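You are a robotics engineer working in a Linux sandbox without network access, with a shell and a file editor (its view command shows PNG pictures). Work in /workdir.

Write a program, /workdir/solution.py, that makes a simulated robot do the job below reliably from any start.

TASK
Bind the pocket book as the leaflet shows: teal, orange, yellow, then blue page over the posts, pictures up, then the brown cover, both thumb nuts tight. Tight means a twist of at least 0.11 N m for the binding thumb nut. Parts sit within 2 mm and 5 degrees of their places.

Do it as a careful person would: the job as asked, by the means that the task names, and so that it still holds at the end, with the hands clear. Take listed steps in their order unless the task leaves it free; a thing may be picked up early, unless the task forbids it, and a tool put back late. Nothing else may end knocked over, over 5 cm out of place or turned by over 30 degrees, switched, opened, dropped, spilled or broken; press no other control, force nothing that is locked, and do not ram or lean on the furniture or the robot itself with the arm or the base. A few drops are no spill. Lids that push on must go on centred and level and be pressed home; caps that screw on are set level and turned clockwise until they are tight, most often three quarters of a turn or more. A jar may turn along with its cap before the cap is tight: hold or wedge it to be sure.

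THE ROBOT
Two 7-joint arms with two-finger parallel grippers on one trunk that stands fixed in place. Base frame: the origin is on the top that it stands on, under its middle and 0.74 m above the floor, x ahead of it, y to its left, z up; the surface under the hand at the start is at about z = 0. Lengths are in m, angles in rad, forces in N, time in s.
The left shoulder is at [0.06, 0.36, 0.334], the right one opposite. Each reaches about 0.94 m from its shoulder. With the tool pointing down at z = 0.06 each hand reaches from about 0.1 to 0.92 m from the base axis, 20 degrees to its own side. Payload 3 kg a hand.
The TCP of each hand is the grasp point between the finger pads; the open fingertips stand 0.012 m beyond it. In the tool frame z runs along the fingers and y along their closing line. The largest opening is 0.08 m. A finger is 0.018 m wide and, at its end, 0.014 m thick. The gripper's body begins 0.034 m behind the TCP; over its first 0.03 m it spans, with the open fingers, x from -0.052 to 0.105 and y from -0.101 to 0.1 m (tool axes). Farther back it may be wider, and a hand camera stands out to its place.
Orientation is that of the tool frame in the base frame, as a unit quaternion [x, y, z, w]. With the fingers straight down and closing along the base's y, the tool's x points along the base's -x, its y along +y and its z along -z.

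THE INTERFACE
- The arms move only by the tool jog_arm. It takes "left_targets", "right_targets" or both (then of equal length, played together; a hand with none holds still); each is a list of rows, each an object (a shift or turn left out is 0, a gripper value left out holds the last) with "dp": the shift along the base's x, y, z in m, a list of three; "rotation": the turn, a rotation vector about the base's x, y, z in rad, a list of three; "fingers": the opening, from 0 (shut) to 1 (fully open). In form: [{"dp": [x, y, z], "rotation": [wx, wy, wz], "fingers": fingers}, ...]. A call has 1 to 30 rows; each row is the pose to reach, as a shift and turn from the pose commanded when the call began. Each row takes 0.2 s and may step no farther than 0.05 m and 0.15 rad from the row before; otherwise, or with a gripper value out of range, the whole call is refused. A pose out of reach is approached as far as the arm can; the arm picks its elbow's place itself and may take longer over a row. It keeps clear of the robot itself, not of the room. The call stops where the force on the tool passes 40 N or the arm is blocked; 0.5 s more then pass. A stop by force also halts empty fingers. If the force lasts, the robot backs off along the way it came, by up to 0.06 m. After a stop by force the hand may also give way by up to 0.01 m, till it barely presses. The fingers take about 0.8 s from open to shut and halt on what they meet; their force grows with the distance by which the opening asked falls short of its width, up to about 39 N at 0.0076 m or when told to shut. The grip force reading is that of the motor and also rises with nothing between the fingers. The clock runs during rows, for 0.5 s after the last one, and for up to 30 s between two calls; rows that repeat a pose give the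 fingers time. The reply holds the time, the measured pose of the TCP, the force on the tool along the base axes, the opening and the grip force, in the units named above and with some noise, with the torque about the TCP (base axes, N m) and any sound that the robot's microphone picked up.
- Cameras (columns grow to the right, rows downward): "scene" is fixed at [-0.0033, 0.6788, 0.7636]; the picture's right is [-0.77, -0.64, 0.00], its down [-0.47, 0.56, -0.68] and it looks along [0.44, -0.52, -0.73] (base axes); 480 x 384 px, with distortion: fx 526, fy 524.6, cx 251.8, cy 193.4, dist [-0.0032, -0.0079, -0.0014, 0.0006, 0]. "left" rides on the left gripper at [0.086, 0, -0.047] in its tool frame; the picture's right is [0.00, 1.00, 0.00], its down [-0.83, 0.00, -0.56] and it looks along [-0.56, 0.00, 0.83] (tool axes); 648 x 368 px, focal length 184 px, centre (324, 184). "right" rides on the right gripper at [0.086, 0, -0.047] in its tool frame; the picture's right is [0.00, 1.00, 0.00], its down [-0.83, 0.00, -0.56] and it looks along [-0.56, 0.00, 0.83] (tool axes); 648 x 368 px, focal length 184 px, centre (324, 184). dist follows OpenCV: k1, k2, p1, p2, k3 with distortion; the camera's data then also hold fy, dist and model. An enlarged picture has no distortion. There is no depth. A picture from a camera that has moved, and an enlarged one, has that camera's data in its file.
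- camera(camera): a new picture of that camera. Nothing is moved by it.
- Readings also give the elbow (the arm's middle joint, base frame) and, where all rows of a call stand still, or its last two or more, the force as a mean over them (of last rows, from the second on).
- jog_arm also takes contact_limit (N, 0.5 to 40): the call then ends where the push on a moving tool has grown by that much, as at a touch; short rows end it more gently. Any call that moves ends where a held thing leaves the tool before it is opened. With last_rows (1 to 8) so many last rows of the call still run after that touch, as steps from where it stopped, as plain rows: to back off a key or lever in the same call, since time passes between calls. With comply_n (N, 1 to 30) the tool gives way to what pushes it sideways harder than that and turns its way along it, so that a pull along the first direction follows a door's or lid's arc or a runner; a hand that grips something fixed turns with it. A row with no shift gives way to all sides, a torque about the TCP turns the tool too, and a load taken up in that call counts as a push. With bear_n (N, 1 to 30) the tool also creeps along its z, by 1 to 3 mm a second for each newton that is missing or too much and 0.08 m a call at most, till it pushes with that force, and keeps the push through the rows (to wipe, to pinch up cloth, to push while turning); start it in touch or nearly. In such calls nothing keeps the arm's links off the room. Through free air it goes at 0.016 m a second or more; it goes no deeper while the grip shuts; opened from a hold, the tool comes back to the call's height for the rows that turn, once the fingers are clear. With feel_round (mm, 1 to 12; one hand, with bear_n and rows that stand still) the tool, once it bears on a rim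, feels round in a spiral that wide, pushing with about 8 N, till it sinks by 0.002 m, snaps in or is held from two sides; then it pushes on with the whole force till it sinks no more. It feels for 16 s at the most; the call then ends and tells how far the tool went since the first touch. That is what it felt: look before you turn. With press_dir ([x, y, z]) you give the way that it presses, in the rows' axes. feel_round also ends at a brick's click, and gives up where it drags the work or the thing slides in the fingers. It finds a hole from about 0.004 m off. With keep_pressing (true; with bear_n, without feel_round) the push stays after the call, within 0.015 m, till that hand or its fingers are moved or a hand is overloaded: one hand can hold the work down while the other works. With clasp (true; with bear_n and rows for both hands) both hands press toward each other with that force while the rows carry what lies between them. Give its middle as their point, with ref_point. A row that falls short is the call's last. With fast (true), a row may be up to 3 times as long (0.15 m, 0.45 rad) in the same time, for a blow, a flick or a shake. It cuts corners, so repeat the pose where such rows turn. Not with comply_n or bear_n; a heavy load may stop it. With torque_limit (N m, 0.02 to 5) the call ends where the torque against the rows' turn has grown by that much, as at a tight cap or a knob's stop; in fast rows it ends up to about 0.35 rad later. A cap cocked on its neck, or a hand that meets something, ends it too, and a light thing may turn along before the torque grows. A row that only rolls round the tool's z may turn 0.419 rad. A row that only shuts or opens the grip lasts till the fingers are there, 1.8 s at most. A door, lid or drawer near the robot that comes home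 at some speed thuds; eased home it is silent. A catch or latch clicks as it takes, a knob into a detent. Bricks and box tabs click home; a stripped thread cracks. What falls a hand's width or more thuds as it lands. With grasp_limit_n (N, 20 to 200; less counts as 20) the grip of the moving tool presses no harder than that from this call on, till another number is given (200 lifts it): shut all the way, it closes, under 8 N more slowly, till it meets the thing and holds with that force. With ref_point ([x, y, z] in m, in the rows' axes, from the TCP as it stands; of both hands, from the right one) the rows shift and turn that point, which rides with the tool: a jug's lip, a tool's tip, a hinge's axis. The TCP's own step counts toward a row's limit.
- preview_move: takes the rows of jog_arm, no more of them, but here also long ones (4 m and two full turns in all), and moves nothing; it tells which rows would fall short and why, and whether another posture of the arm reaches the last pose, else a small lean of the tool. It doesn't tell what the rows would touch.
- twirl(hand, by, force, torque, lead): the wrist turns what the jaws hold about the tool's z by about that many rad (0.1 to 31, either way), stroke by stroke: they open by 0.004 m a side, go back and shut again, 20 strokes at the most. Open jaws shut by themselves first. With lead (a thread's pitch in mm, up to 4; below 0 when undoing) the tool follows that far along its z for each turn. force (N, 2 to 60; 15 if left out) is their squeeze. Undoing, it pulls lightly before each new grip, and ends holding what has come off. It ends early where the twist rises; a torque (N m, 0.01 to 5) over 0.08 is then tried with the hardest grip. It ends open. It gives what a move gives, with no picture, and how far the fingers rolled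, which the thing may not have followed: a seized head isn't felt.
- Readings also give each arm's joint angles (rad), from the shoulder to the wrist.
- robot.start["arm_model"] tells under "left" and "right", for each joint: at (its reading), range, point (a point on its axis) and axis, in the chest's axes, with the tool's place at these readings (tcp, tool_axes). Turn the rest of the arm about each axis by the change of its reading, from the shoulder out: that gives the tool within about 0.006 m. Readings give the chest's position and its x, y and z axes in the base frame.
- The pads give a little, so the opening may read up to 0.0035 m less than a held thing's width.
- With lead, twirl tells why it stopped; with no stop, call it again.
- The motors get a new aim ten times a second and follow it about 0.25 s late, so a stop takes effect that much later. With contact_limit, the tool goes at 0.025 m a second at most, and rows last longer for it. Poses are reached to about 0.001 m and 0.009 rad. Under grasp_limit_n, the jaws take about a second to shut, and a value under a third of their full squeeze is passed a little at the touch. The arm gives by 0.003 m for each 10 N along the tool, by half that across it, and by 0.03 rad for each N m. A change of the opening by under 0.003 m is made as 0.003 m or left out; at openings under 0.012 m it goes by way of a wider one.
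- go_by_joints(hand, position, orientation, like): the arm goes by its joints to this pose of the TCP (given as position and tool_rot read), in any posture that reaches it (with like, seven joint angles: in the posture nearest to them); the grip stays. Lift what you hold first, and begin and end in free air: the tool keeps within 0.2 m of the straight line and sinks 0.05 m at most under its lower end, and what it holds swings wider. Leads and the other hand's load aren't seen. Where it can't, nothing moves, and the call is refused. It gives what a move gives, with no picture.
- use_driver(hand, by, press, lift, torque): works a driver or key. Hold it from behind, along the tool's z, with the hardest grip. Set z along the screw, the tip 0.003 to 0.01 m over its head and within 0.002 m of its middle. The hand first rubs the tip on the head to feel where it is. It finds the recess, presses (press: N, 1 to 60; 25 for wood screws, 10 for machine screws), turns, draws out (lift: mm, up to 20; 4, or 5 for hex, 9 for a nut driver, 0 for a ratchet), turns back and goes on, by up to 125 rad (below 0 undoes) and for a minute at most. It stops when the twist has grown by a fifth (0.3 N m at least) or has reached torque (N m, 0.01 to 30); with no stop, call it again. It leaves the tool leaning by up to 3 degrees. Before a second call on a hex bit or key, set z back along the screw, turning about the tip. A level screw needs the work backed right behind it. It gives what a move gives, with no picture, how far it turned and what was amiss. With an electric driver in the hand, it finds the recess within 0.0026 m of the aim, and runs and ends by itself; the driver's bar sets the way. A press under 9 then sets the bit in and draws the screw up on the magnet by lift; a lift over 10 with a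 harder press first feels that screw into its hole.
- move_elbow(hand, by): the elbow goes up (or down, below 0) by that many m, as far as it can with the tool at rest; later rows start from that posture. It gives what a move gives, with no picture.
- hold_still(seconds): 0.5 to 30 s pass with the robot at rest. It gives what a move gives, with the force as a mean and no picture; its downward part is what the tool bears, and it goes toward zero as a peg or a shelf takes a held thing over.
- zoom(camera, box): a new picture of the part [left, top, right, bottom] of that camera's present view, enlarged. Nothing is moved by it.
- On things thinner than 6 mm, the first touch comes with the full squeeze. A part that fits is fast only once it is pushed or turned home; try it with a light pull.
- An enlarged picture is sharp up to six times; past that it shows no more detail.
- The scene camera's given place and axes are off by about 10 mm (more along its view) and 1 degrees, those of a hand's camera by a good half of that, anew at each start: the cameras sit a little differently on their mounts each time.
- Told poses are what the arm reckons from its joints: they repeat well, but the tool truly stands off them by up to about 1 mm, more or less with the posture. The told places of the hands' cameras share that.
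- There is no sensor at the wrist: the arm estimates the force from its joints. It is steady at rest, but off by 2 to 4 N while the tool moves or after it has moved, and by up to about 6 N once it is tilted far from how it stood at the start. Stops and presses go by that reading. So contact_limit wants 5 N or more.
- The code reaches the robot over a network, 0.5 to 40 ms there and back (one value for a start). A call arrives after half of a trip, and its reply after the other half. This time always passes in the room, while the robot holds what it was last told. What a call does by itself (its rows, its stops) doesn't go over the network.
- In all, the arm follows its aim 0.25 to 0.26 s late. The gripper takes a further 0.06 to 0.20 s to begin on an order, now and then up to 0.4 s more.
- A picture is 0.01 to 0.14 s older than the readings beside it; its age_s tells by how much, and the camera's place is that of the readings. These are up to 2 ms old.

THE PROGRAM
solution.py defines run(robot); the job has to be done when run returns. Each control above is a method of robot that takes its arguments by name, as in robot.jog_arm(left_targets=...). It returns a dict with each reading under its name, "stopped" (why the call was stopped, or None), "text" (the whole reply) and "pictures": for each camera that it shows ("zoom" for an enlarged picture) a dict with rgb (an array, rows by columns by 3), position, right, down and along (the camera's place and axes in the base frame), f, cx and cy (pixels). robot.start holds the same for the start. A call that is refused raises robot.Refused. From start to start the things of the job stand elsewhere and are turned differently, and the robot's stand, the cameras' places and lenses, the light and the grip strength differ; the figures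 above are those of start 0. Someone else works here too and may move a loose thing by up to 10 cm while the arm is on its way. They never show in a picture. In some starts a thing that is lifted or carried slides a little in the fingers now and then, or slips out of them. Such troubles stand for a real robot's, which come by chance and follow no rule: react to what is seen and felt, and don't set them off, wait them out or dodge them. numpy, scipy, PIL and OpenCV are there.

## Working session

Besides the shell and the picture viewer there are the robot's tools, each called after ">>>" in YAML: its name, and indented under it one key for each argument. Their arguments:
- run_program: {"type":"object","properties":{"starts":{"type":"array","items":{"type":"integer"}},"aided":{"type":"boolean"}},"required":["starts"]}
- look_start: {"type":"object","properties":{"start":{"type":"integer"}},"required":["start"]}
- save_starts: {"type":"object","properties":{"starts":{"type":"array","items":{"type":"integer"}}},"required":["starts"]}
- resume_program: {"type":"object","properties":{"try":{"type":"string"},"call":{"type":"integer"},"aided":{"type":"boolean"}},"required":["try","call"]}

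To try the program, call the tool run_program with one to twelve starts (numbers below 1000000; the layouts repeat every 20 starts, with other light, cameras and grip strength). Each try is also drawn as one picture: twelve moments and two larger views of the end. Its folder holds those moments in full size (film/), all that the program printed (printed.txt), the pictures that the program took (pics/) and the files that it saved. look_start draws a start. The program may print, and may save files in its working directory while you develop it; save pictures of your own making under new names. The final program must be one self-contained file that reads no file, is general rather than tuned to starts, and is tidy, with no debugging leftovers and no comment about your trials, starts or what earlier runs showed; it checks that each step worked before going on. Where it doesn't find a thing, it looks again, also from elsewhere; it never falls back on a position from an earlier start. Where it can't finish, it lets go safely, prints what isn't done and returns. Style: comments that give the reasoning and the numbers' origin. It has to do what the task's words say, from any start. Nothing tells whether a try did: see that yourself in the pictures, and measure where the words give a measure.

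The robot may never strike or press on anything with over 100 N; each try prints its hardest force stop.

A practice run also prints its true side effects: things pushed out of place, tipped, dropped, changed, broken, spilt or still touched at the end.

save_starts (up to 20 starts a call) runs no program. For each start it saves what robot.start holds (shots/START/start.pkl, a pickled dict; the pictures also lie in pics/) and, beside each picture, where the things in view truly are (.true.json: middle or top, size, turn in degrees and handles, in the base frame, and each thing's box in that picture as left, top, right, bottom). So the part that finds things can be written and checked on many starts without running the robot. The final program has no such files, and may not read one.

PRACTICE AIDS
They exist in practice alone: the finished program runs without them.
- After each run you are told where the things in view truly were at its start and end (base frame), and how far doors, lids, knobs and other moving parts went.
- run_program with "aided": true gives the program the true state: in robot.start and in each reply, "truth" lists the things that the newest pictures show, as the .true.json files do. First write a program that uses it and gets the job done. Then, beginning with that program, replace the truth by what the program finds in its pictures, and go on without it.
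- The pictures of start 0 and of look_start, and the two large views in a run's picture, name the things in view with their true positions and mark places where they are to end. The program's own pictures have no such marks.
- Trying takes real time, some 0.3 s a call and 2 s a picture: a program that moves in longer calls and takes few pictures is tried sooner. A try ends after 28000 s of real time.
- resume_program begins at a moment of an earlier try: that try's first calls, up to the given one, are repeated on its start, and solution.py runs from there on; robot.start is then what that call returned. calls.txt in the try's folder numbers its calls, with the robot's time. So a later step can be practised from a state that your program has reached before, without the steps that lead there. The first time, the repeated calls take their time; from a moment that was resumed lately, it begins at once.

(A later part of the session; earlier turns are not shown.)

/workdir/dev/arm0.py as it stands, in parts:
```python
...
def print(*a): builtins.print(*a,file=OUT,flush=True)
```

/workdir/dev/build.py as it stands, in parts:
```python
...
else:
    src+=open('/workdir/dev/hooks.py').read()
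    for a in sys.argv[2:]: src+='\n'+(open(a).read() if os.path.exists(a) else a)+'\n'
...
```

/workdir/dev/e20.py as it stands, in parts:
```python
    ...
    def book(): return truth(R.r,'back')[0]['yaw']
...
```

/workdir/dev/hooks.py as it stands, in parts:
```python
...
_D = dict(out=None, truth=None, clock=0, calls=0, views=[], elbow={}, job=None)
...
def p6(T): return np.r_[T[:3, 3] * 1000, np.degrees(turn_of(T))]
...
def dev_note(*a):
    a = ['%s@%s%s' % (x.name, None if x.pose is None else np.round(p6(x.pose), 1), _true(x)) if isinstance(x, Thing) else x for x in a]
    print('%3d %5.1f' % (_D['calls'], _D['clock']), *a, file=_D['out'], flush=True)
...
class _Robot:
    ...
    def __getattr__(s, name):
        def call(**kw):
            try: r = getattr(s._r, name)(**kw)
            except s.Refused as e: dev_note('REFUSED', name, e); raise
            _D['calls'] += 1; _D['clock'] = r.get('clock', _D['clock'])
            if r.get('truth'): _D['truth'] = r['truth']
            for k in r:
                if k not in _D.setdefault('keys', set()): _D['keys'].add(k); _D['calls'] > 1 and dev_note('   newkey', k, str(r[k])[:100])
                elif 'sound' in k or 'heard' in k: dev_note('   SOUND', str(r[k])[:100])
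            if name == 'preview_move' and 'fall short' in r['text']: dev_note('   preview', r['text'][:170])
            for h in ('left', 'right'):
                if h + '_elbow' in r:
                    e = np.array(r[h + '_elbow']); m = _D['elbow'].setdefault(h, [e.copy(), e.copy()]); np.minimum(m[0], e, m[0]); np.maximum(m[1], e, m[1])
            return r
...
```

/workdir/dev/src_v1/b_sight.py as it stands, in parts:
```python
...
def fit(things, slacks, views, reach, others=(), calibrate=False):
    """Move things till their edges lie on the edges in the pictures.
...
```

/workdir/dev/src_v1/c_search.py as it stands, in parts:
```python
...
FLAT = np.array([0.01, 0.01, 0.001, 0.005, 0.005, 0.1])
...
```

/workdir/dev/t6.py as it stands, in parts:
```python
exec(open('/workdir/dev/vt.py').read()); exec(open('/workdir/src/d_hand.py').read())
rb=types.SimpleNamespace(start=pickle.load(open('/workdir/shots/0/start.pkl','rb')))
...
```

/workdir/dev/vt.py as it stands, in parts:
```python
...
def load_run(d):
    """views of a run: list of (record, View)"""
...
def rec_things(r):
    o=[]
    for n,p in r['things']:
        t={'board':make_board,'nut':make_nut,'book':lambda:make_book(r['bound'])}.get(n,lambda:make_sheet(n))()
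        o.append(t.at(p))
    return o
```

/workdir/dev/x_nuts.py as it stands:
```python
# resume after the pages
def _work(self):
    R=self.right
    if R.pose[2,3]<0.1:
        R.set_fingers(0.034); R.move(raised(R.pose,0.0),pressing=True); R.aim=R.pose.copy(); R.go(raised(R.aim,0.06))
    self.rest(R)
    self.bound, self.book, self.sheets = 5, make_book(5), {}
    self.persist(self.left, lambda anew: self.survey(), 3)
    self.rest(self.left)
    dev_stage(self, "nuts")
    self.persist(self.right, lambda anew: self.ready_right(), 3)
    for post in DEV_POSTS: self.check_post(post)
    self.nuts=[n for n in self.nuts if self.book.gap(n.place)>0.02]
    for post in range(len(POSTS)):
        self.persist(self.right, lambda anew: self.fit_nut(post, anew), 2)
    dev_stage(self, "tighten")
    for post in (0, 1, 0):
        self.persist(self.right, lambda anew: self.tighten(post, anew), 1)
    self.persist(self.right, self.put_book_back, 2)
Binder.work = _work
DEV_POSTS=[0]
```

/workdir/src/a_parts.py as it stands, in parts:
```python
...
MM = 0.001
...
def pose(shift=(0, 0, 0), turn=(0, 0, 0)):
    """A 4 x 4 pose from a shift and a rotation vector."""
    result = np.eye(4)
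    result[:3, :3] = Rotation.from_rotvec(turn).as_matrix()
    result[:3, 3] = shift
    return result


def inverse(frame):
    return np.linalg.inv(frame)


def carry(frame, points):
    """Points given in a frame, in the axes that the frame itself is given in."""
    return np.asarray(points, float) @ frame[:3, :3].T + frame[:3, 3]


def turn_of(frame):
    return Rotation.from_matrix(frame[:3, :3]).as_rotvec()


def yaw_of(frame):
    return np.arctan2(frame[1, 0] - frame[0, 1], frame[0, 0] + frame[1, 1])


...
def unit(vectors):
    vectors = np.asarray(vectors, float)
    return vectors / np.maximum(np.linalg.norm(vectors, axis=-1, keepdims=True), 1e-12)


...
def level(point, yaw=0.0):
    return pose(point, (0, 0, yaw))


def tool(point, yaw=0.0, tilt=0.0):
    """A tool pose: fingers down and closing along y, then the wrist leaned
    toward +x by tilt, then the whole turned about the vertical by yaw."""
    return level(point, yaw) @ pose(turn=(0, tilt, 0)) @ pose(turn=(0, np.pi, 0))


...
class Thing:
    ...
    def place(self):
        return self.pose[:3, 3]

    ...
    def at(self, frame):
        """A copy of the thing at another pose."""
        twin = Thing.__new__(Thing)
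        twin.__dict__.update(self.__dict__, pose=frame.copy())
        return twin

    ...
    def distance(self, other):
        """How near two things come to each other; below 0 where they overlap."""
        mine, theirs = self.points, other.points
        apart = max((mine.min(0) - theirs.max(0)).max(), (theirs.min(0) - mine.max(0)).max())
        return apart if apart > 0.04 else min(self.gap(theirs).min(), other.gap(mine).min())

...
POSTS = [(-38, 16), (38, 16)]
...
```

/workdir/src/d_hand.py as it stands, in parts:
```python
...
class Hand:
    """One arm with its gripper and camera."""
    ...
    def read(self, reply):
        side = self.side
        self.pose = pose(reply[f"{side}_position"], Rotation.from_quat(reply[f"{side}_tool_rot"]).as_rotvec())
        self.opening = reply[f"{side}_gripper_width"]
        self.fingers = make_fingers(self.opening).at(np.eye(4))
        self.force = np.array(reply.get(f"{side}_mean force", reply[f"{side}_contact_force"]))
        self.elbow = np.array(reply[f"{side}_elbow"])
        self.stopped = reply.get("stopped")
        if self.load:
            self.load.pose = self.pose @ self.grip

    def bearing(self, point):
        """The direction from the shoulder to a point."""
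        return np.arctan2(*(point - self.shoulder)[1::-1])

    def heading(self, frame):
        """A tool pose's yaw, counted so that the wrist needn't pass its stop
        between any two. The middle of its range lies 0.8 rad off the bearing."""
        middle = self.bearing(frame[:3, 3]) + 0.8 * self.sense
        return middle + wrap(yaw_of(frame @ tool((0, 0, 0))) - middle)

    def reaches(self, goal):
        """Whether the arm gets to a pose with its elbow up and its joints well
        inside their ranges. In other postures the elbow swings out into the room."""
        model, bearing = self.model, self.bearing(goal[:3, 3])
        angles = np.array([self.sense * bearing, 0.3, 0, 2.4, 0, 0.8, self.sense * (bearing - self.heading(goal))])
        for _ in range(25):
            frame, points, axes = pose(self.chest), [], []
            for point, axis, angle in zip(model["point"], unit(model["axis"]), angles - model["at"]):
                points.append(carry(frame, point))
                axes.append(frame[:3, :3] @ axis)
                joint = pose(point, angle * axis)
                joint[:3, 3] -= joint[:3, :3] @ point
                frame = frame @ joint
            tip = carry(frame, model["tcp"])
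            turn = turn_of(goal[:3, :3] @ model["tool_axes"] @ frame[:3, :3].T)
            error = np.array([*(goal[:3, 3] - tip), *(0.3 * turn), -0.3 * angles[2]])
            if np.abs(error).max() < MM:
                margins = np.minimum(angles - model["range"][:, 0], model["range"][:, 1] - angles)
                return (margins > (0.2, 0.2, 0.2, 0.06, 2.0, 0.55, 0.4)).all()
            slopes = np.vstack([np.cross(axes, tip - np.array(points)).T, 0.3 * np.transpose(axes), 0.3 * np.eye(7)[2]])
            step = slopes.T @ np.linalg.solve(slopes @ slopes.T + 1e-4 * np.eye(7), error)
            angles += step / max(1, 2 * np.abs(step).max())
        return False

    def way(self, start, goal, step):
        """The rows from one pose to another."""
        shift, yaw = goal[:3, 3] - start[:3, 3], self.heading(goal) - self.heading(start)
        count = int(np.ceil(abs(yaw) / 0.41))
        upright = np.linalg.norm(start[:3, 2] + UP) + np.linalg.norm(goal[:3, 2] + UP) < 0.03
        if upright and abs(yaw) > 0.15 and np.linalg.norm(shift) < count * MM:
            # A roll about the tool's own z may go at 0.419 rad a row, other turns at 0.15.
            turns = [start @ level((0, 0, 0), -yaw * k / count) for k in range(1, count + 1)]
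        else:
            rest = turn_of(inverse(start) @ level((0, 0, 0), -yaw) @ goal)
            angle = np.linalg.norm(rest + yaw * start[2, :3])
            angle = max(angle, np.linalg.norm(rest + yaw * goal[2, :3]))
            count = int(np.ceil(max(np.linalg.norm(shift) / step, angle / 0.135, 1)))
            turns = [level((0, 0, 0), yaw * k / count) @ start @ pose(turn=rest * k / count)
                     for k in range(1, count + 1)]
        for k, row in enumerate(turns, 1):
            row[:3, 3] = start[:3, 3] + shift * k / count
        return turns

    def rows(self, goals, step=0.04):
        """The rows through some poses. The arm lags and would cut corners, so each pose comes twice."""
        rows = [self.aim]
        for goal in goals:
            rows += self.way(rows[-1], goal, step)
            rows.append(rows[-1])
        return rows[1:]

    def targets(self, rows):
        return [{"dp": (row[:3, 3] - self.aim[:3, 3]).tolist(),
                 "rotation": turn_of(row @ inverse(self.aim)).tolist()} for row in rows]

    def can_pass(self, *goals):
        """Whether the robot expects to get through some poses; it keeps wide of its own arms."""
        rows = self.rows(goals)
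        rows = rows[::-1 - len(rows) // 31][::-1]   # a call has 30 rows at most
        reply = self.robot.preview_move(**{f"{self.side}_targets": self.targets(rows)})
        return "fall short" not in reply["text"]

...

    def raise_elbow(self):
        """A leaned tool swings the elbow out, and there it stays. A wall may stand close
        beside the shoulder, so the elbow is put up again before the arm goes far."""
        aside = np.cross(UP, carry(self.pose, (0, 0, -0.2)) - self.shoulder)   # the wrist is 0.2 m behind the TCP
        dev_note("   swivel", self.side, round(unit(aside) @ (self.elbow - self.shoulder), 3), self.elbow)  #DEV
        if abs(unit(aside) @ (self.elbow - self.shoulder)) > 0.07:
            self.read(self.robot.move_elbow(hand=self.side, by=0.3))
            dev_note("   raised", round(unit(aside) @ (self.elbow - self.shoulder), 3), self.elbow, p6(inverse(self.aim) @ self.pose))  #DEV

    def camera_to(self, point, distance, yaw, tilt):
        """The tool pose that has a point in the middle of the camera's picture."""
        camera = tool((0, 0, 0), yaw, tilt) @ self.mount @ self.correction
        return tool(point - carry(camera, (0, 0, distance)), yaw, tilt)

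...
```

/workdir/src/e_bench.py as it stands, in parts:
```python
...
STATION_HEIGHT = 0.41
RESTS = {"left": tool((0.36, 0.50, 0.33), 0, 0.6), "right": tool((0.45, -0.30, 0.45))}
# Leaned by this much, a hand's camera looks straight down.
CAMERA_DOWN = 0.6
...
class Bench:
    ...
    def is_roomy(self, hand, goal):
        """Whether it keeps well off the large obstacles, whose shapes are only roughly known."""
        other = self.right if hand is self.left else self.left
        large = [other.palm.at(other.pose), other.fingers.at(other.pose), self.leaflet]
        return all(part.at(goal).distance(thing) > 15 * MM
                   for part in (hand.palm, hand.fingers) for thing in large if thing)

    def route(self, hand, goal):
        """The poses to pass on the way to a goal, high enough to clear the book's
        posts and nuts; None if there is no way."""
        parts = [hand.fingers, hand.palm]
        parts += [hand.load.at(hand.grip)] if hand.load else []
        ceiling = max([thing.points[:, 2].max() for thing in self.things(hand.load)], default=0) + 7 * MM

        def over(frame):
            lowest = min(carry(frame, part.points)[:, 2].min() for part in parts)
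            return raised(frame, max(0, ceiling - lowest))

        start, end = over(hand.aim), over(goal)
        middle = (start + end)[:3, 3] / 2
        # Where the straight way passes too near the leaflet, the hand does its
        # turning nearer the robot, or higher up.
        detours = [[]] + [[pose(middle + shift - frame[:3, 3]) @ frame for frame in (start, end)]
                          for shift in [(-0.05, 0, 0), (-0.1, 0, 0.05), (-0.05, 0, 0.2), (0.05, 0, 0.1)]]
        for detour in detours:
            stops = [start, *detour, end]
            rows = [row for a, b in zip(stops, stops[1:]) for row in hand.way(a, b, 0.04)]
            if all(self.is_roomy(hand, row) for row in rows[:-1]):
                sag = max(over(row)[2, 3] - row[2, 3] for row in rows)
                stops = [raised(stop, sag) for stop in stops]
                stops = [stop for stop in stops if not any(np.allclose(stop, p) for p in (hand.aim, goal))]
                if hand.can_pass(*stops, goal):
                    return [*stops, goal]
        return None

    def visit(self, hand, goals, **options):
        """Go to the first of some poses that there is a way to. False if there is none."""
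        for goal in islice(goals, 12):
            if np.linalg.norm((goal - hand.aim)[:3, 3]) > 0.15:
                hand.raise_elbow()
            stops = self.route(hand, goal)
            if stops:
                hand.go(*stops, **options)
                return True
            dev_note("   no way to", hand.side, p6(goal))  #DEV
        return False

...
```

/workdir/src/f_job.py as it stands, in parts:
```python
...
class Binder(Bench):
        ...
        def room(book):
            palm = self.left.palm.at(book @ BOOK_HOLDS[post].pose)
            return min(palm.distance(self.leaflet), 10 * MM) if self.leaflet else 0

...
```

>>> resume_program:
  try: "036_start9"
  call: 308
  aided: false

```text
start 9: the program ran to its end; ended at 401 s after 9 calls; force stops 0; side effects: none; picture: runs/037_start9/film.png
truly, at the start (base frame, m): back cover with posts middle [0.32, 0.125, 0.033], turned -90.0 degrees; teal tabbed page middle [0.32, 0.307, 0.019], turned -90.0 degrees; orange tabbed page middle [0.32, -0.065, 0.019], turned -90.0 degrees; yellow tabbed page middle [0.32, 0.391, 0.019], turned -90.0 degrees; blue tabbed page middle [0.32, 0.019, 0.019], turned -90.0 degrees; brown front cover middle [0.32, 0.227, 0.019], turned -90.0 degrees; binding thumb nut middle [0.204, 0.047, 0.007], turned 68.0 degrees; binding thumb nut middle [0.379, -0.17, 0.016], turned 178.0 degrees; binding leaflet middle [0.618, 0.116, 0.133], turned -88.0 degrees; binding project board middle [0.32, 0.125, 0.01], turned -90.0 degrees
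truly, at the end (base frame, m): back cover with posts middle [0.305, 0.128, 0.033], turned -90.0 degrees; teal tabbed page middle [0.305, 0.124, 0.024], turned -90.0 degrees; orange tabbed page middle [0.305, 0.124, 0.027], turned -90.0 degrees; yellow tabbed page middle [0.305, 0.124, 0.03], turned -90.0 degrees; blue tabbed page middle [0.305, 0.124, 0.033], turned -90.0 degrees; brown front cover middle [0.305, 0.128, 0.037], turned -90.0 degrees; binding thumb nut middle [0.164, 0.047, 0.007], turned 58.0 degrees; binding thumb nut middle [0.267, 0.144, 0.046], turned 66.0 degrees; binding project board middle [0.32, 0.125, 0.01], turned -90.0 degrees; binding leaflet middle [0.618, 0.116, 0.133], turned -88.0 degrees
```

```bash
cd /workdir; grep -v newkey runs/037_start9/dbg.txt | cut -c1-330
```

```text
  0   0.0 to rest [0.16 0.05 0.1 ] h -0.18 q [ 1.77  0.13 -0.42  2.66  0.14  0.36  1.41] elbow [ 0.07 -0.24  0.64]
  1 396.0    [0.18 0.02 0.12] h -0.17 q [ 1.75  0.01 -0.48  2.72 -0.    0.41  1.44] elbow [ 0.08 -0.28  0.65]
  2 396.7    [0.2  0.   0.15] h -0.16 q [ 1.69 -0.12 -0.51  2.77 -0.14  0.48  1.45] elbow [ 0.1  -0.32  0.66]
  3 397.5    [ 0.22 -0.02  0.17] h -0.15 q [ 1.61 -0.24 -0.52  2.8  -0.24  0.57  1.45] elbow [ 0.1  -0.36  0.66]
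  4 398.2    [ 0.24 -0.05  0.19] h -0.13 q [ 1.56 -0.37 -0.56  2.81 -0.33  0.67  1.42] elbow [ 0.1  -0.41  0.65]
  5 398.9    [ 0.26 -0.07  0.22] h -0.12 q [ 1.49 -0.48 -0.56  2.82 -0.37  0.77  1.37] elbow [ 0.1  -0.45  0.65]
  6 399.7    [ 0.28 -0.09  0.24] h -0.11 q [ 1.42 -0.58 -0.57  2.81 -0.4   0.87  1.3 ] elbow [ 0.09 -0.48  0.64]
  7 401.1 elbow [ 0.28 -0.09  0.24] h -0.11 q [ 0.93 -0.5  -0.04  2.83 -0.04  0.81  1.03] elbow [ 0.02 -0.42  0.65]
  7 401.1 clock: 401.1
left_position: [0.3598, 0.5003, 0.3299]
left_tool_rot: [-0.001, 0.955, 0.0, -0.297]
left_contact_force: [-1.9, -1.6, 3.2]
left_torque: [0.43, -0.46, -0.22]
left_gripper_width: 0.08
left_grasp_force: 0.0
left_joint angles: [-0.222, -0.286, -0.093, 2.356, -0.197, 1.655, -0.26]
left_elbow:
  7 401.1 END elbows {'left': [array([0.05, 0.36, 0.66]), array([0.05, 0.36, 0.66])], 'right': [array([ 0.02, -0.48,  0.64]), array([ 0.1 , -0.28,  0.66])]} cpu 1
```

```bash
cd /workdir; python3 - <<'E'
def sub(path, old, new):
    s=open(path).read(); assert s.count(old)==1, (path, s.count(old), old[:60]); open(path,'w').write(s.replace(old,new))
H='src/d_hand.py'
s=open(H).read()
a=s.index('    def reaches(self'); b=s.index('    def way(self')
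s=s[:a]+'''    def posture(self, angles, goal, elbow_up):
        """The joint angles nearest to some that bring the tool to a pose, and the
        elbow's place; None if there are none. With elbow_up, joint 3 is kept at 0."""
        model, straight = self.model, 0.3 * elbow_up * np.eye(7)[2]
        for _ in range(25):
            frame, points, axes = pose(self.chest), [], []
            for point, axis, angle in zip(model["point"], unit(model["axis"]), angles - model["at"]):
                points.append(carry(frame, point))
                axes.append(frame[:3, :3] @ axis)
                joint = pose(point, angle * axis)
                joint[:3, 3] -= joint[:3, :3] @ point
                frame = frame @ joint
            tip = carry(frame, model["tcp"])
            turn = turn_of(goal[:3, :3] @ model["tool_axes"] @ frame[:3, :3].T)
            error = np.array([*(goal[:3, 3] - tip), *(0.3 * turn), -straight @ angles])
            if np.abs(error).max() < MM:
                return angles, points[3]
            slopes = np.vstack([np.cross(axes, tip - np.array(points)).T, 0.3 * np.transpose(axes), straight])
            step = slopes.T @ np.linalg.solve(slopes @ slopes.T + 1e-4 * np.eye(7), error)
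            angles = angles + step / max(1, 2 * np.abs(step).max())
        return None, None

    def reaches(self, goal):
        """Whether the arm gets to a pose with its elbow up and its joints well
        inside their ranges. In other postures the elbow swings out into the room."""
        bearing, (low, high) = self.bearing(goal[:3, 3]), self.model["range"].T
        guess = np.array([self.sense * bearing, 0.3, 0, 2.4, 0, 0.8, self.sense * (bearing - self.heading(goal))])
        angles, _ = self.posture(guess, goal, True)
        return angles is not None and (np.minimum(angles - low, high - angles) > (0.2, 0.2, 0.2, 0.06, 2, 0.55, 0.4)).all()

    def elbow_path(self, rows):
        """Where the elbow will pass on some rows, given that the robot moves its joints as little as it can."""
        angles, path = self.angles, [self.elbow]
        for row in rows:
            angles, elbow = self.posture(angles, row, False)
            if angles is None:
                break
            path.append(elbow)
        return np.array(path)

'''+s[b:]
open(H,'w').write(s)
sub(H,'''        self.elbow = np.array(reply[f"{side}_elbow"])
''','''        self.angles, self.elbow = np.array(reply[f"{side}_joint angles"]), np.array(reply[f"{side}_elbow"])
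''')
sub(H,'''        return [{"dp": (row[:3, 3] - self.aim[:3, 3]).tolist(),
                 "rotation": turn_of(row @ inverse(self.aim)).tolist()} for row in rows]
''','''        """Rows as the robot takes them. Past half a turn, a rotation vector must go on growing."""
        turn, targets = np.zeros(3), []
        for row in rows:
            short = turn_of(row @ inverse(self.aim))
            turn = min(short, short - 2 * np.pi * unit(short), key=lambda way: np.linalg.norm(way - turn))
            targets.append({"dp": (row[:3, 3] - self.aim[:3, 3]).tolist(), "rotation": turn.tolist()})
        return targets
''')
E
cat > dev/t14.py <<'E'
exec(open('dev/vt.py').read())
for f in ('d_hand','e_bench'): exec(''.join(l for l in open('src/%s.py'%f) if '#DEV' not in l))
st=pickle.load(open('shots/9/start.pkl','rb'))
rb=types.SimpleNamespace(start=st); L,R=Hand(rb,'left'),Hand(rb,'right')
q=np.array([1.77,0.13,-0.42,2.66,0.14,0.36,1.41]); A=tool((0.164,0.047,0.1),-0.18)
for row in [A]+R.way(A,tool((0.45,-0.30,0.45)),0.04):
    q,e=R.posture(q,row,False); print(row[:3,3],q,e)
for P in [(0.45,-0.3,0.45),(0.54,-0.3,0.42),(0.5,-0.3,0.38),(.27,.22,.05),(.2,.05,.1),(.35,-.2,.05),(.35,-.2,.15)]:
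    print(P,R.posture(np.array([0.2,0.3,0,2.4,0,.8,0]),tool(P),True))
for k in range(20):
    st=pickle.load(open('shots/%d/start.pkl'%k,'rb')); print(k,st['right_position'],st['left_position'],end=' ')
E
python3 dev/t14.py
```

```text
[0.16 0.05 0.1 ] [ 1.77  0.13 -0.41  2.66  0.15  0.36  1.39] [ 0.07 -0.24  0.64]
[0.18 0.02 0.12] [ 1.75  0.01 -0.49  2.72  0.01  0.41  1.42] [ 0.08 -0.28  0.65]
[0.2  0.   0.15] [ 1.71 -0.12 -0.54  2.76 -0.13  0.48  1.44] [ 0.1  -0.32  0.66]
[ 0.22 -0.02  0.17] [ 1.65 -0.25 -0.57  2.8  -0.25  0.57  1.44] [ 0.1  -0.37  0.66]
[ 0.24 -0.05  0.19] [ 1.58 -0.37 -0.58  2.81 -0.33  0.67  1.42] [ 0.11 -0.41  0.65]
[ 0.26 -0.07  0.22] [ 1.51 -0.48 -0.59  2.82 -0.38  0.77  1.37] [ 0.1  -0.45  0.65]
[ 0.28 -0.09  0.24] [ 1.45 -0.58 -0.6   2.81 -0.42  0.88  1.31] [ 0.09 -0.48  0.64]
[ 0.3  -0.11  0.26] [ 1.4  -0.67 -0.62  2.79 -0.45  0.98  1.25] [ 0.08 -0.51  0.62]
[ 0.32 -0.14  0.29] [ 1.35 -0.74 -0.63  2.75 -0.47  1.07  1.18] [ 0.07 -0.53  0.61]
[ 0.34 -0.16  0.31] [ 1.31 -0.79 -0.64  2.71 -0.48  1.16  1.11] [ 0.06 -0.54  0.6 ]
[ 0.35 -0.18  0.33] [ 1.28 -0.83 -0.66  2.65 -0.5   1.24  1.03] [ 0.06 -0.55  0.6 ]
[ 0.37 -0.21  0.36] [ 1.26 -0.85 -0.68  2.59 -0.51  1.32  0.96] [ 0.05 -0.56  0.59]
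[ 0.39 -0.23  0.38] [ 1.25 -0.86 -0.7   2.51 -0.52  1.38  0.89] [ 0.05 -0.56  0.59]
[ 0.41 -0.25  0.4 ] [ 1.24 -0.86 -0.72  2.43 -0.53  1.45  0.82] [ 0.05 -0.57  0.59]
[ 0.43 -0.28  0.43] [ 1.24 -0.85 -0.74  2.34 -0.53  1.5   0.75] [ 0.05 -0.56  0.59]
[ 0.45 -0.3   0.45] [ 1.25 -0.83 -0.77  2.25 -0.54  1.56  0.67] [ 0.05 -0.56  0.59]
(0.45, -0.3, 0.45) (array([ 0.15, -0.52,  0.  ,  2.29, -0.  ,  1.38,  0.15]), array([-0.03, -0.37,  0.65]))
(0.54, -0.3, 0.42) (array([ 0.12, -0.24, -0.  ,  2.11, -0.  ,  1.27,  0.12]), array([ 0.06, -0.36,  0.66]))
(0.5, -0.3, 0.38) (array([ 0.14, -0.35, -0.  ,  2.32, -0.  ,  1.17,  0.14]), array([ 0.03, -0.36,  0.66]))
(0.27, 0.22, 0.05) (array([ 1.22,  0.64, -0.  ,  1.94,  0.  ,  0.56,  1.22]), array([ 0.15, -0.12,  0.54]))
(0.2, 0.05, 0.1) (array([ 1.24,  0.15,  0.  ,  2.62, -0.  ,  0.37,  1.24]), array([ 0.1 , -0.24,  0.63]))
(0.35, -0.2, 0.05) (array([ 0.51,  0.16, -0.  ,  2.91,  0.04,  0.08,  0.48]), array([ 0.17, -0.3 ,  0.63]))
(0.35, -0.2, 0.15) (array([ 0.5 , -0.27,  0.  ,  2.94, -0.  ,  0.48,  0.51]), array([ 0.05, -0.36,  0.66]))
0 [0.5745, -0.1904, 0.3454] [0.5685, 0.3126, 0.3146] 1 [0.6322, -0.0372, 0.3512] [0.5089, 0.4385, 0.3236] 2 [0.5736, -0.2359, 0.3244] [0.6183, 0.3081, 0.3433] 3 [0.5996, -0.1169, 0.3402] [0.5473, 0.37, 0.3351] 4 [0.6124, -0.2658, 0.3115] [0.6192, 0.1888, 0.3169] 5 [0.6142, -0.2669, 0.3188] [0.56, 0.2385, 0.2634] 6 [0.5246, -0.3001, 0.346] [0.5769, 0.183, 0.2829] 7 [0.6431, 0.0538, 0.2945] [0.4686, 0.4819, 0.2817] 8 [0.5439, -0.0477, 0.2713] [0.5422, 0.3958, 0.2729] 9 [0.5537, -0.0818, 0.3148] [0.4615, 0.2962, 0.3116] 10 [0.5026, -0.2139, 0.295] [0.4758, 0.295, 0.279] 11 [0.6489, -0.2481, 0.3469] [0.5551, 0.3198, 0.3264] 12 [0.6068, -0.2348, 0.2699] [0.5188, 0.3119, 0.2816] 13 [0.5147, -0.1556, 0.2654] [0.5832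, 0.3333, 0.2555] 14 [0.6053, -0.1028, 0.3452] [0.5145, 0.4323, 0.3121] 15 [0.5125, -0.2445, 0.3492] [0.5721, 0.1708, 0.2895] 16 [0.499, -0.3131, 0.3194] [0.5441, 0.1324, 0.2879] 17 [0.5389, -0.0625, 0.2893] [0.5437, 0.3944, 0.2546] 18 [0.6594, -0.0604, 0.2917] [0.4278, 0.3613, 0.3358] 19 [0.5847, -0.0785, 0.3419] [0.5798, 0.3374, 0.31] 
```

```bash
cd /workdir; python3 - <<'E'
import pickle,numpy as np,cv2
ims=[]
for k,(xb,yb) in {7:(.32,.225),6:(.27,.025),17:(.27,.172),0:(.32,.125)}.items():
    st=pickle.load(open('shots/%d/start.pkl'%k,'rb'))
    for cam in ('scene','right'):
        p=st['pictures'][cam]; im=np.ascontiguousarray(p['rgb']).copy()
        Rm=np.array([p['right'],p['down'],p['along']])
        def pr(P):
            l=(np.array(P)-p['position'])@Rm.T; l=l[l[:,2]>.02]; return (np.array([p['cx'],p['cy']])+p['f']*l[:,:2]/l[:,2:]).round().astype(np.int32)
        t=np.linspace(0,1,40)
        for P in (np.c_[-.1+t*(xb+.5),0*t+yb-.75,0*t],np.c_[0*t+xb+.4,yb-.75+1.3*t,0*t]):
            for q in pr(P): cv2.circle(im,tuple(int(v) for v in q),1,(255,0,255),-1)
        ims.append(cv2.resize(im,(int(im.shape[1]*384/im.shape[0]),384)))
cv2.imwrite('/tmp/s.png',np.vstack([np.hstack(ims[i:i+2]) for i in range(0,8,2)])[...,::-1])
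E
```

```text
(no output)
```

View /tmp/s.png

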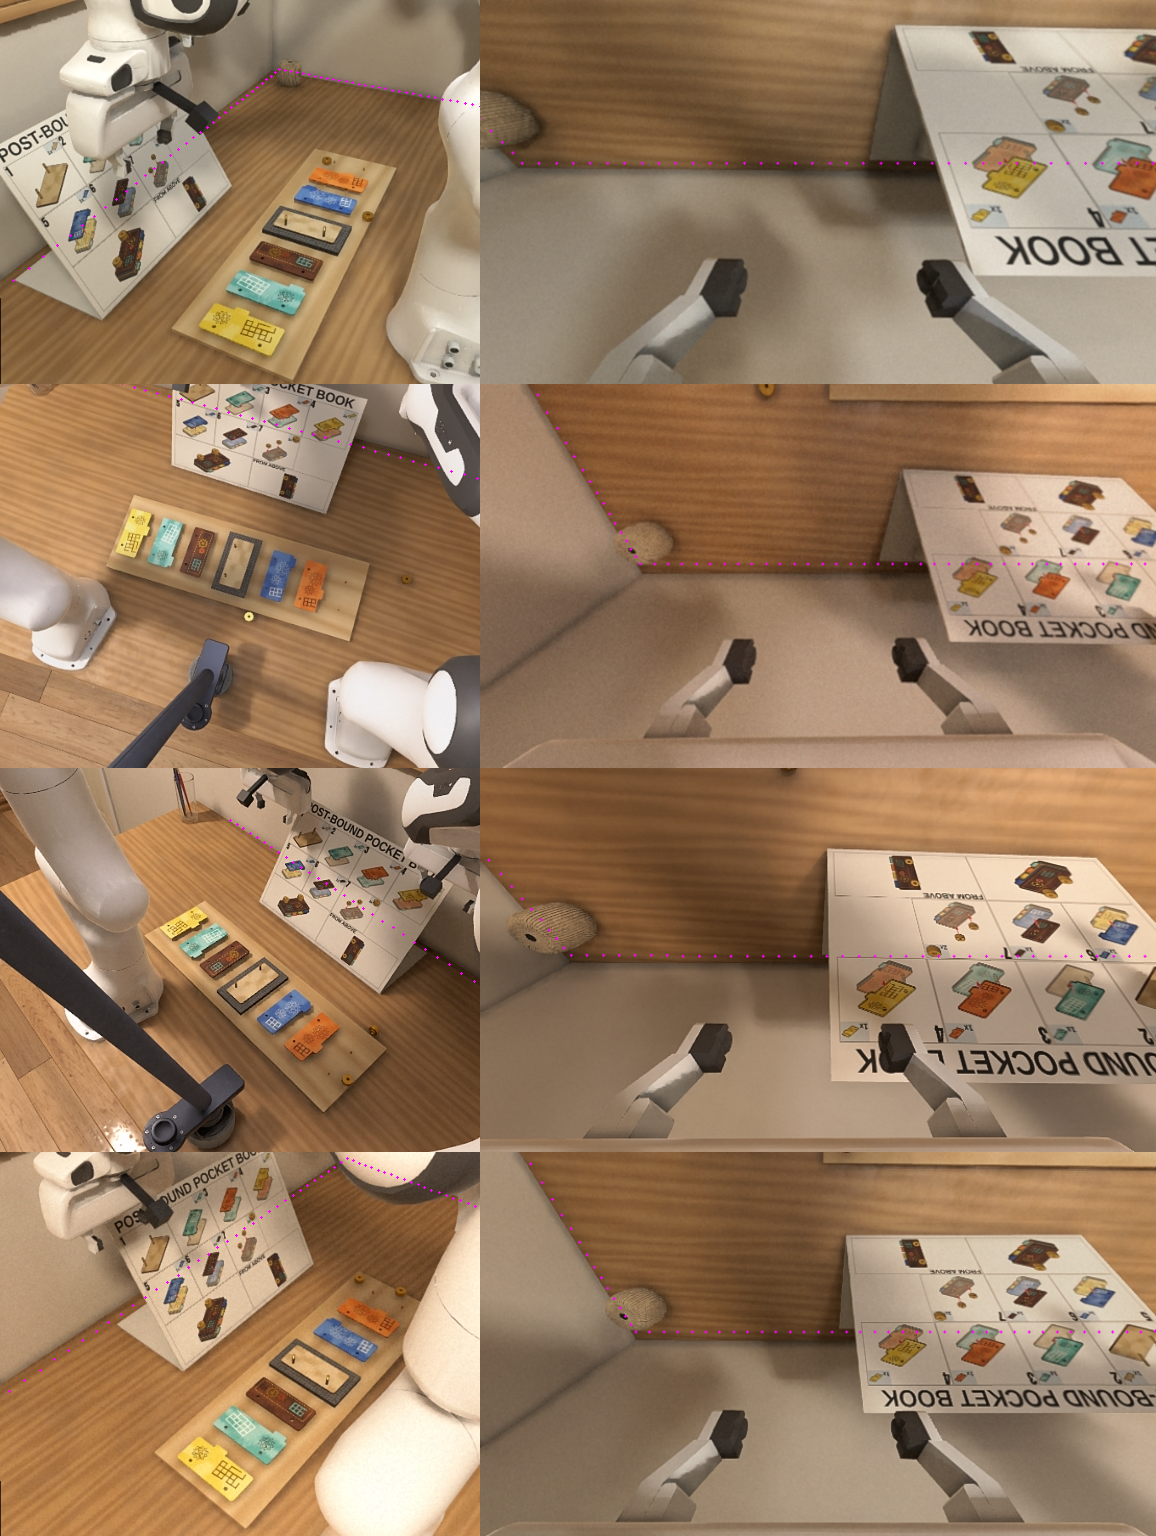

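```bash
cd /workdir; python3 - <<'E'
def sub(path, old, new):
    s=open(path).read(); assert s.count(old)==1, (path, s.count(old), old[:60]); open(path,'w').write(s.replace(old,new))
H='src/d_hand.py'
s=open(H).read()
a=s.index('    def raise_elbow'); b=s.index('    def camera_to')
s=s[:a]+'''    def raise_elbow(self, drift):
        """Moving as little as it can, the arm lets its elbow drift sideways, which shows
        in joint 3. Puts the elbow up again if that is more than drift; True if it did."""
        if abs(self.angles[2]) < drift:
            return False
        dev_note("   swivel", self.side, self.angles, self.elbow)  #DEV
        self.read(self.robot.move_elbow(hand=self.side, by=0.3))
        dev_note("   raised", self.angles, self.elbow, p6(inverse(self.aim) @ self.pose))  #DEV
        return True

'''+s[b:]
open(H,'w').write(s)
B='src/e_bench.py'
sub(B,'"right": tool((0.45, -0.30, 0.45))}','"right": tool((0.50, -0.30, 0.40))}')
sub(B,'''# Leaned by this much''','''# The bench stands in a corner, whose walls lie this far behind and to the right of the board's middle.
CORNER = np.array([0.40, -0.75])
# Leaned by this much''')
sub(B,'''        return all(part.at(goal).distance(thing) > 15 * MM
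                   for part in (hand.palm, hand.fingers) for thing in large if thing)
''','''        parts = [hand.palm.at(goal), hand.fingers.at(goal)]
        if self.home is not None:
            back, side = self.home[:2, 3] + CORNER
            # A ball of twine lies along the side wall.
            if any(part.points[:, 0].max() > back - 0.02 or part.points[:, 1].min() < side + 0.08 for part in parts):
                return False
        return all(part.distance(thing) > 15 * MM for part in parts for thing in large if thing)

    def spares_elbow(self, hand, rows):
        """Whether the elbow, some 0.09 m thick on each side, stays off the side wall.
        Till the board is found, the wall may be as near as the robot's stand allows."""
        limit = -0.40 if self.home is None else self.home[1, 3] + CORNER[1] + 0.13
        path = hand.elbow_path(rows)[:, 1]
        if path.min() < min(limit, path[0] - 5 * MM): dev_note("   elbow would reach", round(path.min(), 3))  #DEV
        return path.min() > min(limit, path[0] - 5 * MM)
''')
sub(B,'''        # Where the straight way passes too near the leaflet, the hand does its
        # turning nearer the robot, or higher up.
        detours = [[]] + [[pose(middle + shift - frame[:3, 3]) @ frame for frame in (start, end)]
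                          for shift in [(-0.05, 0, 0), (-0.1, 0, 0.05), (-0.05, 0, 0.2), (0.05, 0, 0.1)]]
''','''        # Where the straight way passes too near the leaflet, the hand does its turning
        # nearer the robot or higher up; too near the shoulder, it does so farther out.
        detours = [[]] + [[pose(middle + shift - frame[:3, 3]) @ frame for frame in (start, end)]
                          for shift in [(-0.05, 0, 0), (-0.1, 0, 0.05), (-0.05, 0, 0.2),
                                        (0.07, 0.03, 0), (0.14, 0.05, 0.1)]]
''')
sub(B,'''                if hand.can_pass(*stops, goal):
''','''                if self.spares_elbow(hand, hand.rows([*stops, goal])) and hand.can_pass(*stops, goal):
''')
sub(B,'''            if np.linalg.norm((goal - hand.aim)[:3, 3]) > 0.15:
                hand.raise_elbow()
            stops = self.route(hand, goal)
''','''            if np.linalg.norm((goal - hand.aim)[:3, 3]) > 0.15:
                hand.raise_elbow(0.6)
            stops = self.route(hand, goal) or hand.raise_elbow(0.2) and self.route(hand, goal)
''')
sub(B,'''            hand.raise_elbow()
''','''            hand.raise_elbow(0.3)
''')
K='dev/hooks.py'
sub(K,"""                if k not in _D.setdefault('keys', set()): _D['keys'].add(k); _D['calls'] > 1 and dev_note('   newkey', k, str(r[k])[:100])
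                elif 'sound' in k or 'heard' in k: dev_note('   SOUND', str(r[k])[:100])
""","""                if any(w in k for w in ('sound', 'heard', 'leant', 'crack', 'click', 'thud', 'microphone')): dev_note('   SOUND', k, str(r[k])[:100])
                elif k not in _D.setdefault('keys', set()) and not any(w in k for w in ('times;', 'stopped in', 'fall short', 'every row', 'joints allow')): _D['keys'].add(k); _D['calls'] > 1 and dev_note('   newkey', k, str(r[k])[:100])
""")
E
python3 dev/build.py dev dev/x_nuts.py
```

```text
1813 lines
```

>>> resume_program:
  try: "025_start9"
  call: 192
  aided: true

```text
start 9: the program ran to its end; ended at 822 s after 463 calls; force stops 0; side effects: none; picture: runs/038_start9/film.png
truly, at the start (base frame, m): back cover with posts middle [0.32, 0.125, 0.033], turned -90.0 degrees; teal tabbed page middle [0.32, 0.307, 0.019], turned -90.0 degrees; orange tabbed page middle [0.32, -0.065, 0.019], turned -90.0 degrees; yellow tabbed page middle [0.32, 0.391, 0.019], turned -90.0 degrees; blue tabbed page middle [0.32, 0.019, 0.019], turned -90.0 degrees; brown front cover middle [0.32, 0.227, 0.019], turned -90.0 degrees; binding thumb nut middle [0.204, 0.047, 0.007], turned 68.0 degrees; binding thumb nut middle [0.379, -0.17, 0.016], turned 178.0 degrees; binding leaflet middle [0.618, 0.116, 0.133], turned -88.0 degrees; binding project board middle [0.32, 0.125, 0.01], turned -90.0 degrees
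truly, at the end (base frame, m): back cover with posts middle [0.32, 0.125, 0.033], turned -90.0 degrees; teal tabbed page middle [0.32, 0.121, 0.024], turned -90.0 degrees; orange tabbed page middle [0.32, 0.121, 0.027], turned -90.0 degrees; yellow tabbed page middle [0.319, 0.121, 0.03], turned -90.0 degrees; blue tabbed page middle [0.319, 0.121, 0.033], turned -90.0 degrees; brown front cover middle [0.319, 0.125, 0.037], turned -90.0 degrees; binding thumb nut middle [0.358, 0.141, 0.046], turned -17.0 degrees; binding thumb nut middle [0.282, 0.141, 0.046], turned 172.0 degrees
The book is bound, and both nuts are tight.
```

```bash
cd /workdir; grep -v "posts \[\| track \| book 0\." runs/038_start9/dbg.txt | cut -c1-190 | sed -n '4,$p'
```

```text
 22 303.7 nuts [(1.7, [0.205, 0.047, 0.0]), (0.56, [0.582, 0.228, 0.0]), (0.55, [0.644, 0.197, 0.0]), (0.48, [0.655, 0.073, 0.0])]
 24 319.8 STAGE nuts leaflet@[528.5  67.9   0.    1.  -60.    1.8] cpu 19
 39 328.2    preview right hand would fall short: row 7, 8, 9, 10 (row 7: the arm would meet the other arm; short by 0.003 m and 0.07 rad; no clear posture reaches the last pose from here; i
 40 328.2    preview right hand would fall short: row 8, 9, 10, 11, 12, 13, 14, 15 (row 8: the arm would meet the other arm; short by 0.0 m and 0.157 rad; no clear posture reaches the last p
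 41 328.2    preview right hand would fall short: row 7, 8, 9, 10, 11, 12, 13, 14, 15, 16, 17, 18, 19 (row 7: the arm would meet the other arm; short by 0.0 m and 0.157 rad; no clear posture
 42 328.2    preview right hand would fall short: row 18, 19, 20, 21, 22, 23, 24 (row 18: the arm would meet the other arm; short by 0.019 m and 0.0 rad; no clear posture reaches the last po
 43 328.2    preview right hand would fall short: row 15, 16, 17 (row 15: the arm would meet the other arm; short by 0.007 m and 0.0 rad; no clear posture reaches the last pose from here; it
 44 328.2    preview right hand would fall short: row 19, 20, 21, 22 (row 19: the arm would meet the other arm; short by 0.013 m and 0.0 rad; no clear posture reaches the last pose from here
 44 328.2    swivel right [ 0.7   0.56  0.48  1.93 -0.43  1.04 -0.14] [ 0.21 -0.18  0.56]
 45 329.6    newkey right hand out of reach, approached as far as the arm can row 1
 45 329.6    raised [ 0.86  0.52  0.31  1.93 -0.33  1.02 -0.2 ] [ 0.19 -0.17  0.57] [ 0.22  0.1  -0.29  0.01  0.19 -0.14]
 46 329.6    preview right hand would fall short: row 7, 8, 9, 10 (row 7: the arm would meet the other arm; short by 0.003 m and 0.07 rad; no clear posture reaches the last pose from here; i
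 47 329.6    preview right hand would fall short: row 8, 9, 10, 11, 12, 13, 14, 15 (row 8: the arm would meet the other arm; short by 0.0 m and 0.157 rad; no clear posture reaches the last p
 48 329.6    preview right hand would fall short: row 7, 8, 9, 10, 11, 12, 13, 14, 15, 16, 17, 18, 19 (row 7: the arm would meet the other arm; short by 0.0 m and 0.157 rad; no clear posture
 49 329.6    preview right hand would fall short: row 18, 19, 20, 21, 22, 23, 24 (row 18: the arm would meet the other arm; short by 0.019 m and 0.0 rad; no clear posture reaches the last po
 50 329.6    preview right hand would fall short: row 15, 16, 17 (row 15: the arm would meet the other arm; short by 0.007 m and 0.0 rad; no clear posture reaches the last pose from here; it
 51 329.6    preview right hand would fall short: row 19, 20, 21, 22 (row 19: the arm would meet the other arm; short by 0.013 m and 0.0 rad; no clear posture reaches the last pose from here
 51 329.6    no way to right [259.9  154.81  95.89 154.7  -41.45  56.47]
 60 338.5 calibrated right [ 8.44 -3.12 -5.66  0.37  0.2   0.42] [0.69 0.74 0.75 0.67 0.63 0.7 ] book@[303.9 127.5  18.3  -0.4   0.2  -0.4] err[-1.1 -0.4 -1. ] yaw -0.4 tilt 0/0 board@[318.5
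 66 358.2 book miss 14.9
 72 369.1 gap -0.53 rel 156 nz 46 book 0
 73 370.2 book miss 15.4
 73 370.2    swivel right [ 0.34  0.57  0.82  2.2  -0.7   0.66 -2.37] [ 0.25 -0.23  0.57]
 74 371.8    raised [ 0.92  0.4   0.25  2.24 -0.19  0.53 -2.72] [ 0.16 -0.19  0.59] [ 0.27 -0.4  -0.    0.09 -0.14  0.09]
 80 379.3 nuts [(1.54, [0.202, 0.048, 0.0]), (0.52, [0.587, 0.023, 0.0]), (0.46, [0.59, 0.003, 0.0]), (0.43, [0.548, 0.241, 0.0])]
 86 387.2 found 0.83 nut@[203.1  46.9  -0.3  -0.6  -0.6  -0. ] err[-1.   0.  -0.3] tilt 1/0
 90 390.9 grip [ -0.   0.  18.   0. 180.   0.] 0.038 at [ 203.36   46.85   17.22   -0.   -179.14   -0.34]
 98 403.2 held nut [  -1.84   -1.51   17.91   -0.18 -178.86   -0.27] 0.021
101 406.6    move right at [343.8  143.    60.5  166.71  67.87   0.  ] miss [-0.29 -0.36  3.27] F [-1.6 -1.3  0.9] stopped in row 7 (right hand): the force on the tool changed by as much as 
101 406.6 offered 2.73 stopped in row 7 (right hand): the force on the tool changed by as much as was asked; the commanded pose now lies on the row's line, as far along as the tool got
105 409.8 gap 4.54 rel 24 nz 51 book 0
113 420.6 gap 5.38 rel 147 nz 50 book -8
121 431.6 gap 4.52 rel 263 nz 49 book -9
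128 441.3 gap 3.9 rel 17 nz 49 book -9
136 452.4 gap 3.55 rel 130 nz 48 book -9
144 463.3 gap 3.03 rel 244 nz 48 book -9
152 474.2 gap 2.5 rel 359 nz 47 book -9
159 483.8 gap 2.05 rel 114 nz 47 book -9
166 493.7 gap 1.42 rel 228 nz 46 book -9
167 495.3 STAGE tighten leaflet@[528.5  67.9   0.    1.  -60.    1.8] err[ -90.7  -52.2 -132.2] yaw 0.0 tilt 60/0 cpu 47
167 495.3 work pose [308.51 124.78  18.26   0.     0.    34.38] room 10
167 495.3 book miss 67.0
177 507.3 book miss 1.3
188 526.0 holding 59.1 [-2.22 -0.79  3.35] [0.27 0.32 0.58]
192 528.5 gap -0.04 rel 157 nz 46 book 34
202 539.2    stroke 20 20.9 20.9 20.9 20.9 20.9 20.9 20.9 20.9 rel 97 nz 46 book 34
214 550.5    stroke 20 20.9 20.9 20.9 20.9 20.9 20.9 20.9 20.9 20.9 rel 36 nz 46 book 34
225 562.4    stroke 20 20.9 20.9 20.9 20.9 20.9 20.9 20.9 20.9 rel 337 nz 45 book 34
237 573.7    stroke 20 20.9 20.9 20.9 20.9 20.9 20.9 20.9 20.9 20.9 rel 277 nz 45 book 34
248 585.5    stroke 20 20.9 20.9 21.2 21.4 21.2 20.9 21.2 21.4 rel 262 nz 45 book 34
256 592.7    stroke 36 20.9 20.7 20.9 20.7 20.9 rel 262 nz 45 book 34
264 600.0    stroke 36 20.9 20.7 20.9 20.7 20.9 rel 262 nz 45 book 34
268 604.3 gap at end -0.35 rel 262 nz 45 book 34
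273 611.1 work pose [ 308.51  124.78   18.26   -0.     -0.   -151.35] room 10
273 611.1 book miss 129.6
283 622.2 book miss 3.1
294 640.5 holding 51.5 [-0.55 -1.5   3.6 ] [0.27 0.32 0.58]
299 644.4 gap 0.67 rel 227 nz 46 book 209
303 648.2    stroke 20 21.2 21.2 rel 167 nz 46 book 209
308 653.4    stroke 20 21.2 21.2 rel 107 nz 46 book 209
313 658.6    stroke 20 21.2 21.2 rel 47 nz 46 book 209
318 663.8    stroke 20 21.2 21.2 rel 348 nz 46 book 209
323 669.0    stroke 20 21.2 20.9 rel 292 nz 46 book 209
335 680.1    stroke 20 20.9 20.9 20.9 20.9 20.9 20.9 20.9 20.9 20.9 rel 233 nz 45 book 209
346 691.9    stroke 20 20.9 20.9 20.9 20.9 20.9 20.9 20.9 20.9 rel 174 nz 45 book 209
358 703.2    stroke 20 20.9 20.9 20.9 20.9 20.9 20.9 20.9 20.9 20.9 rel 116 nz 45 book 209
369 714.8    stroke 20 20.9 20.9 20.9 20.9 20.9 20.9 21.4 21.2 rel 75 nz 45 book 209
377 722.0    stroke 36 20.9 20.7 20.9 20.7 20.9 rel 72 nz 45 book 209
385 729.1    stroke 36 20.9 20.7 20.9 20.7 20.9 rel 72 nz 45 book 209
389 733.0 gap at end -0.9 rel 72 nz 45 book 209
394 739.8 work pose [308.51 124.78  18.26   0.     0.    34.38] room 10
394 739.8 book miss 129.6
404 754.2 book miss 2.0
415 772.8 holding 59.1 [-0.03 -2.34  2.71] [0.27 0.32 0.58]
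420 776.7 gap -0.14 rel 262 nz 46 book 34
430 787.5    stroke 20 21.4 20.9 21.2 21.4 21.2 20.9 21.2 21.4 rel 261 nz 45 book 34
438 794.6    stroke 36 20.9 20.7 20.9 20.7 20.9 rel 261 nz 45 book 34
442 798.5 gap at end -0.38 rel 261 nz 45 book 34
447 805.5 book miss 43.1
457 815.9 book miss 0.4
460 821.0    swivel right [ 0.92 -0.47 -0.68  2.26 -0.3   1.27  0.39] [ 0.05 -0.46  0.64]
461 822.0    raised [ 0.81 -0.44 -0.58  2.26 -0.25  1.26  0.35] [ 0.04 -0.44  0.65] [-0.45  0.12 -0.32 -0.1   0.    0.19]
461 822.0 END elbows {'left': [array([0.04, 0.24, 0.58]), array([0.27, 0.37, 0.66])], 'right': [array([ 0.03, -0.46,  0.45]), array([ 0.26, -0.11,  0.66])]} cpu 57
```

```bash
cd /workdir
cat > dev/t15.py <<'E'
exec(open('dev/vt.py').read())
V=load_run('runs/038_start9'); by={r['call']:(r,v) for r,v in V}
print([c for c in by if 100<c<200 or 295<c<302])
true={113:4.47,121:3.92,128:3.38,136:2.83,144:2.28,152:1.73,159:1.19,166:.64,192:.06,299:.65,420:-.5}
calls=sorted(by)
for c,g in true.items():
    i=max(k for k,x in enumerate(calls) if x<=c); (r1,v1),(r0,v0)=by[calls[i]],by[calls[i-1]]
    T=rec_things(r1); book=[t for t in T if t.name=='book'][0]; nuts=[t for t in T if t.name=='nut']
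    nut=min(nuts,key=lambda n:np.linalg.norm((n.place-r1['tool'][:3,3])[:2]))
    post=min(POSTS,key=lambda p:np.linalg.norm(carry(book.pose,np.r_[p,20]*MM)-nut.place))
    out=[]
    for vs,sl,reset in [([v1],.15,1),([v0],.15,1),([v1,v0],.15,1),([v1,v0],.5,1)]:
        b=book.at(level((*book.place[:2],.01826),yaw_of(book.pose))); fit([b],[FLAT],vs,3*MM,nuts)
        n=nut.at(level((*carry(b.pose,np.r_[post,20]*MM)[:2],nut.place[2])))
        fit([n],[np.array([sl*MM,sl*MM,2*MM,.01,.01,.01])],vs,2*MM,[b])
        l=carry(inverse(b.pose),n.place)*1000
        out.append('%5.2f/%5.2f'%(l[2]-20-g,(n.place[2]-b.place[2])*1000-20-g))
    print(c,g,*out,'book z %.1f'%(b.place[2]*1000),np.round(l[:2]-post,1),p6(b.pose)[3:5])
E
python3 dev/t15.py
```

```text
[104, 110, 112, 118, 120, 126, 128, 133, 135, 141, 143, 149, 151, 157, 159, 164, 166, 170, 177, 181, 190, 192, 296, 298]
113 4.47 -2.35/-2.36 -1.51/-1.61 -2.07/-2.27 -2.84/-3.04 book z 17.4 [-0.3 -1.5] [-0.21  0.23]
121 3.92 -2.25/-2.26 -1.64/-1.72  3.33/ 3.27  3.26/ 3.19 book z 16.1 [-0.4 -0.2] [0.01 0.1 ]
128 3.38  0.49/ 0.51  0.35/ 0.25 -1.42/-1.52 -1.36/-1.46 book z 16.9 [-0.2  0.1] [-0.06  0.12]
136 2.83  0.98/ 0.99  1.85/ 1.78 -1.56/-1.62 -1.65/-1.71 book z 17.6 [-0.6 -0.3] [-0.02  0.09]
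144 2.28  2.80/ 2.60  3.76/ 3.68 -1.73/-1.93 -1.76/-1.98 book z 20.6 [0.5 0.1] [-0.4   0.16]
152 1.73  5.37/ 5.26  0.43/ 0.36  2.82/ 2.88  3.62/ 3.67 book z 15.6 [-1.1  0.2] [-0.37 -0.22]
159 1.19  2.38/ 2.15  1.11/ 0.92  3.16/ 2.90  2.81/ 2.55 book z 16.6 [-0.9  0.3] [0.05 0.4 ]
166 0.64  0.22/ 0.31 -0.86/-0.91 -0.16/-0.00  0.52/ 0.69 book z 18.2 [1.  0.6] [-0.09 -0.26]
192 0.06  2.10/ 2.17  1.81/ 1.97  2.42/ 2.22  2.30/ 2.10 book z 18.8 [ 0.3 -0.7] [ 0.25 -0.31]
299 0.65 -1.42/-1.53  4.00/ 4.06 -3.09/-3.21 -3.60/-3.71 book z 19.3 [ 1.5 -1.2] [-0.13  0.55]
420 -0.5 -0.50/-0.54  0.93/ 0.93  0.58/ 0.61  0.55/ 0.58 book z 18.9 [0.1 0.2] [0.04 0.04]
```

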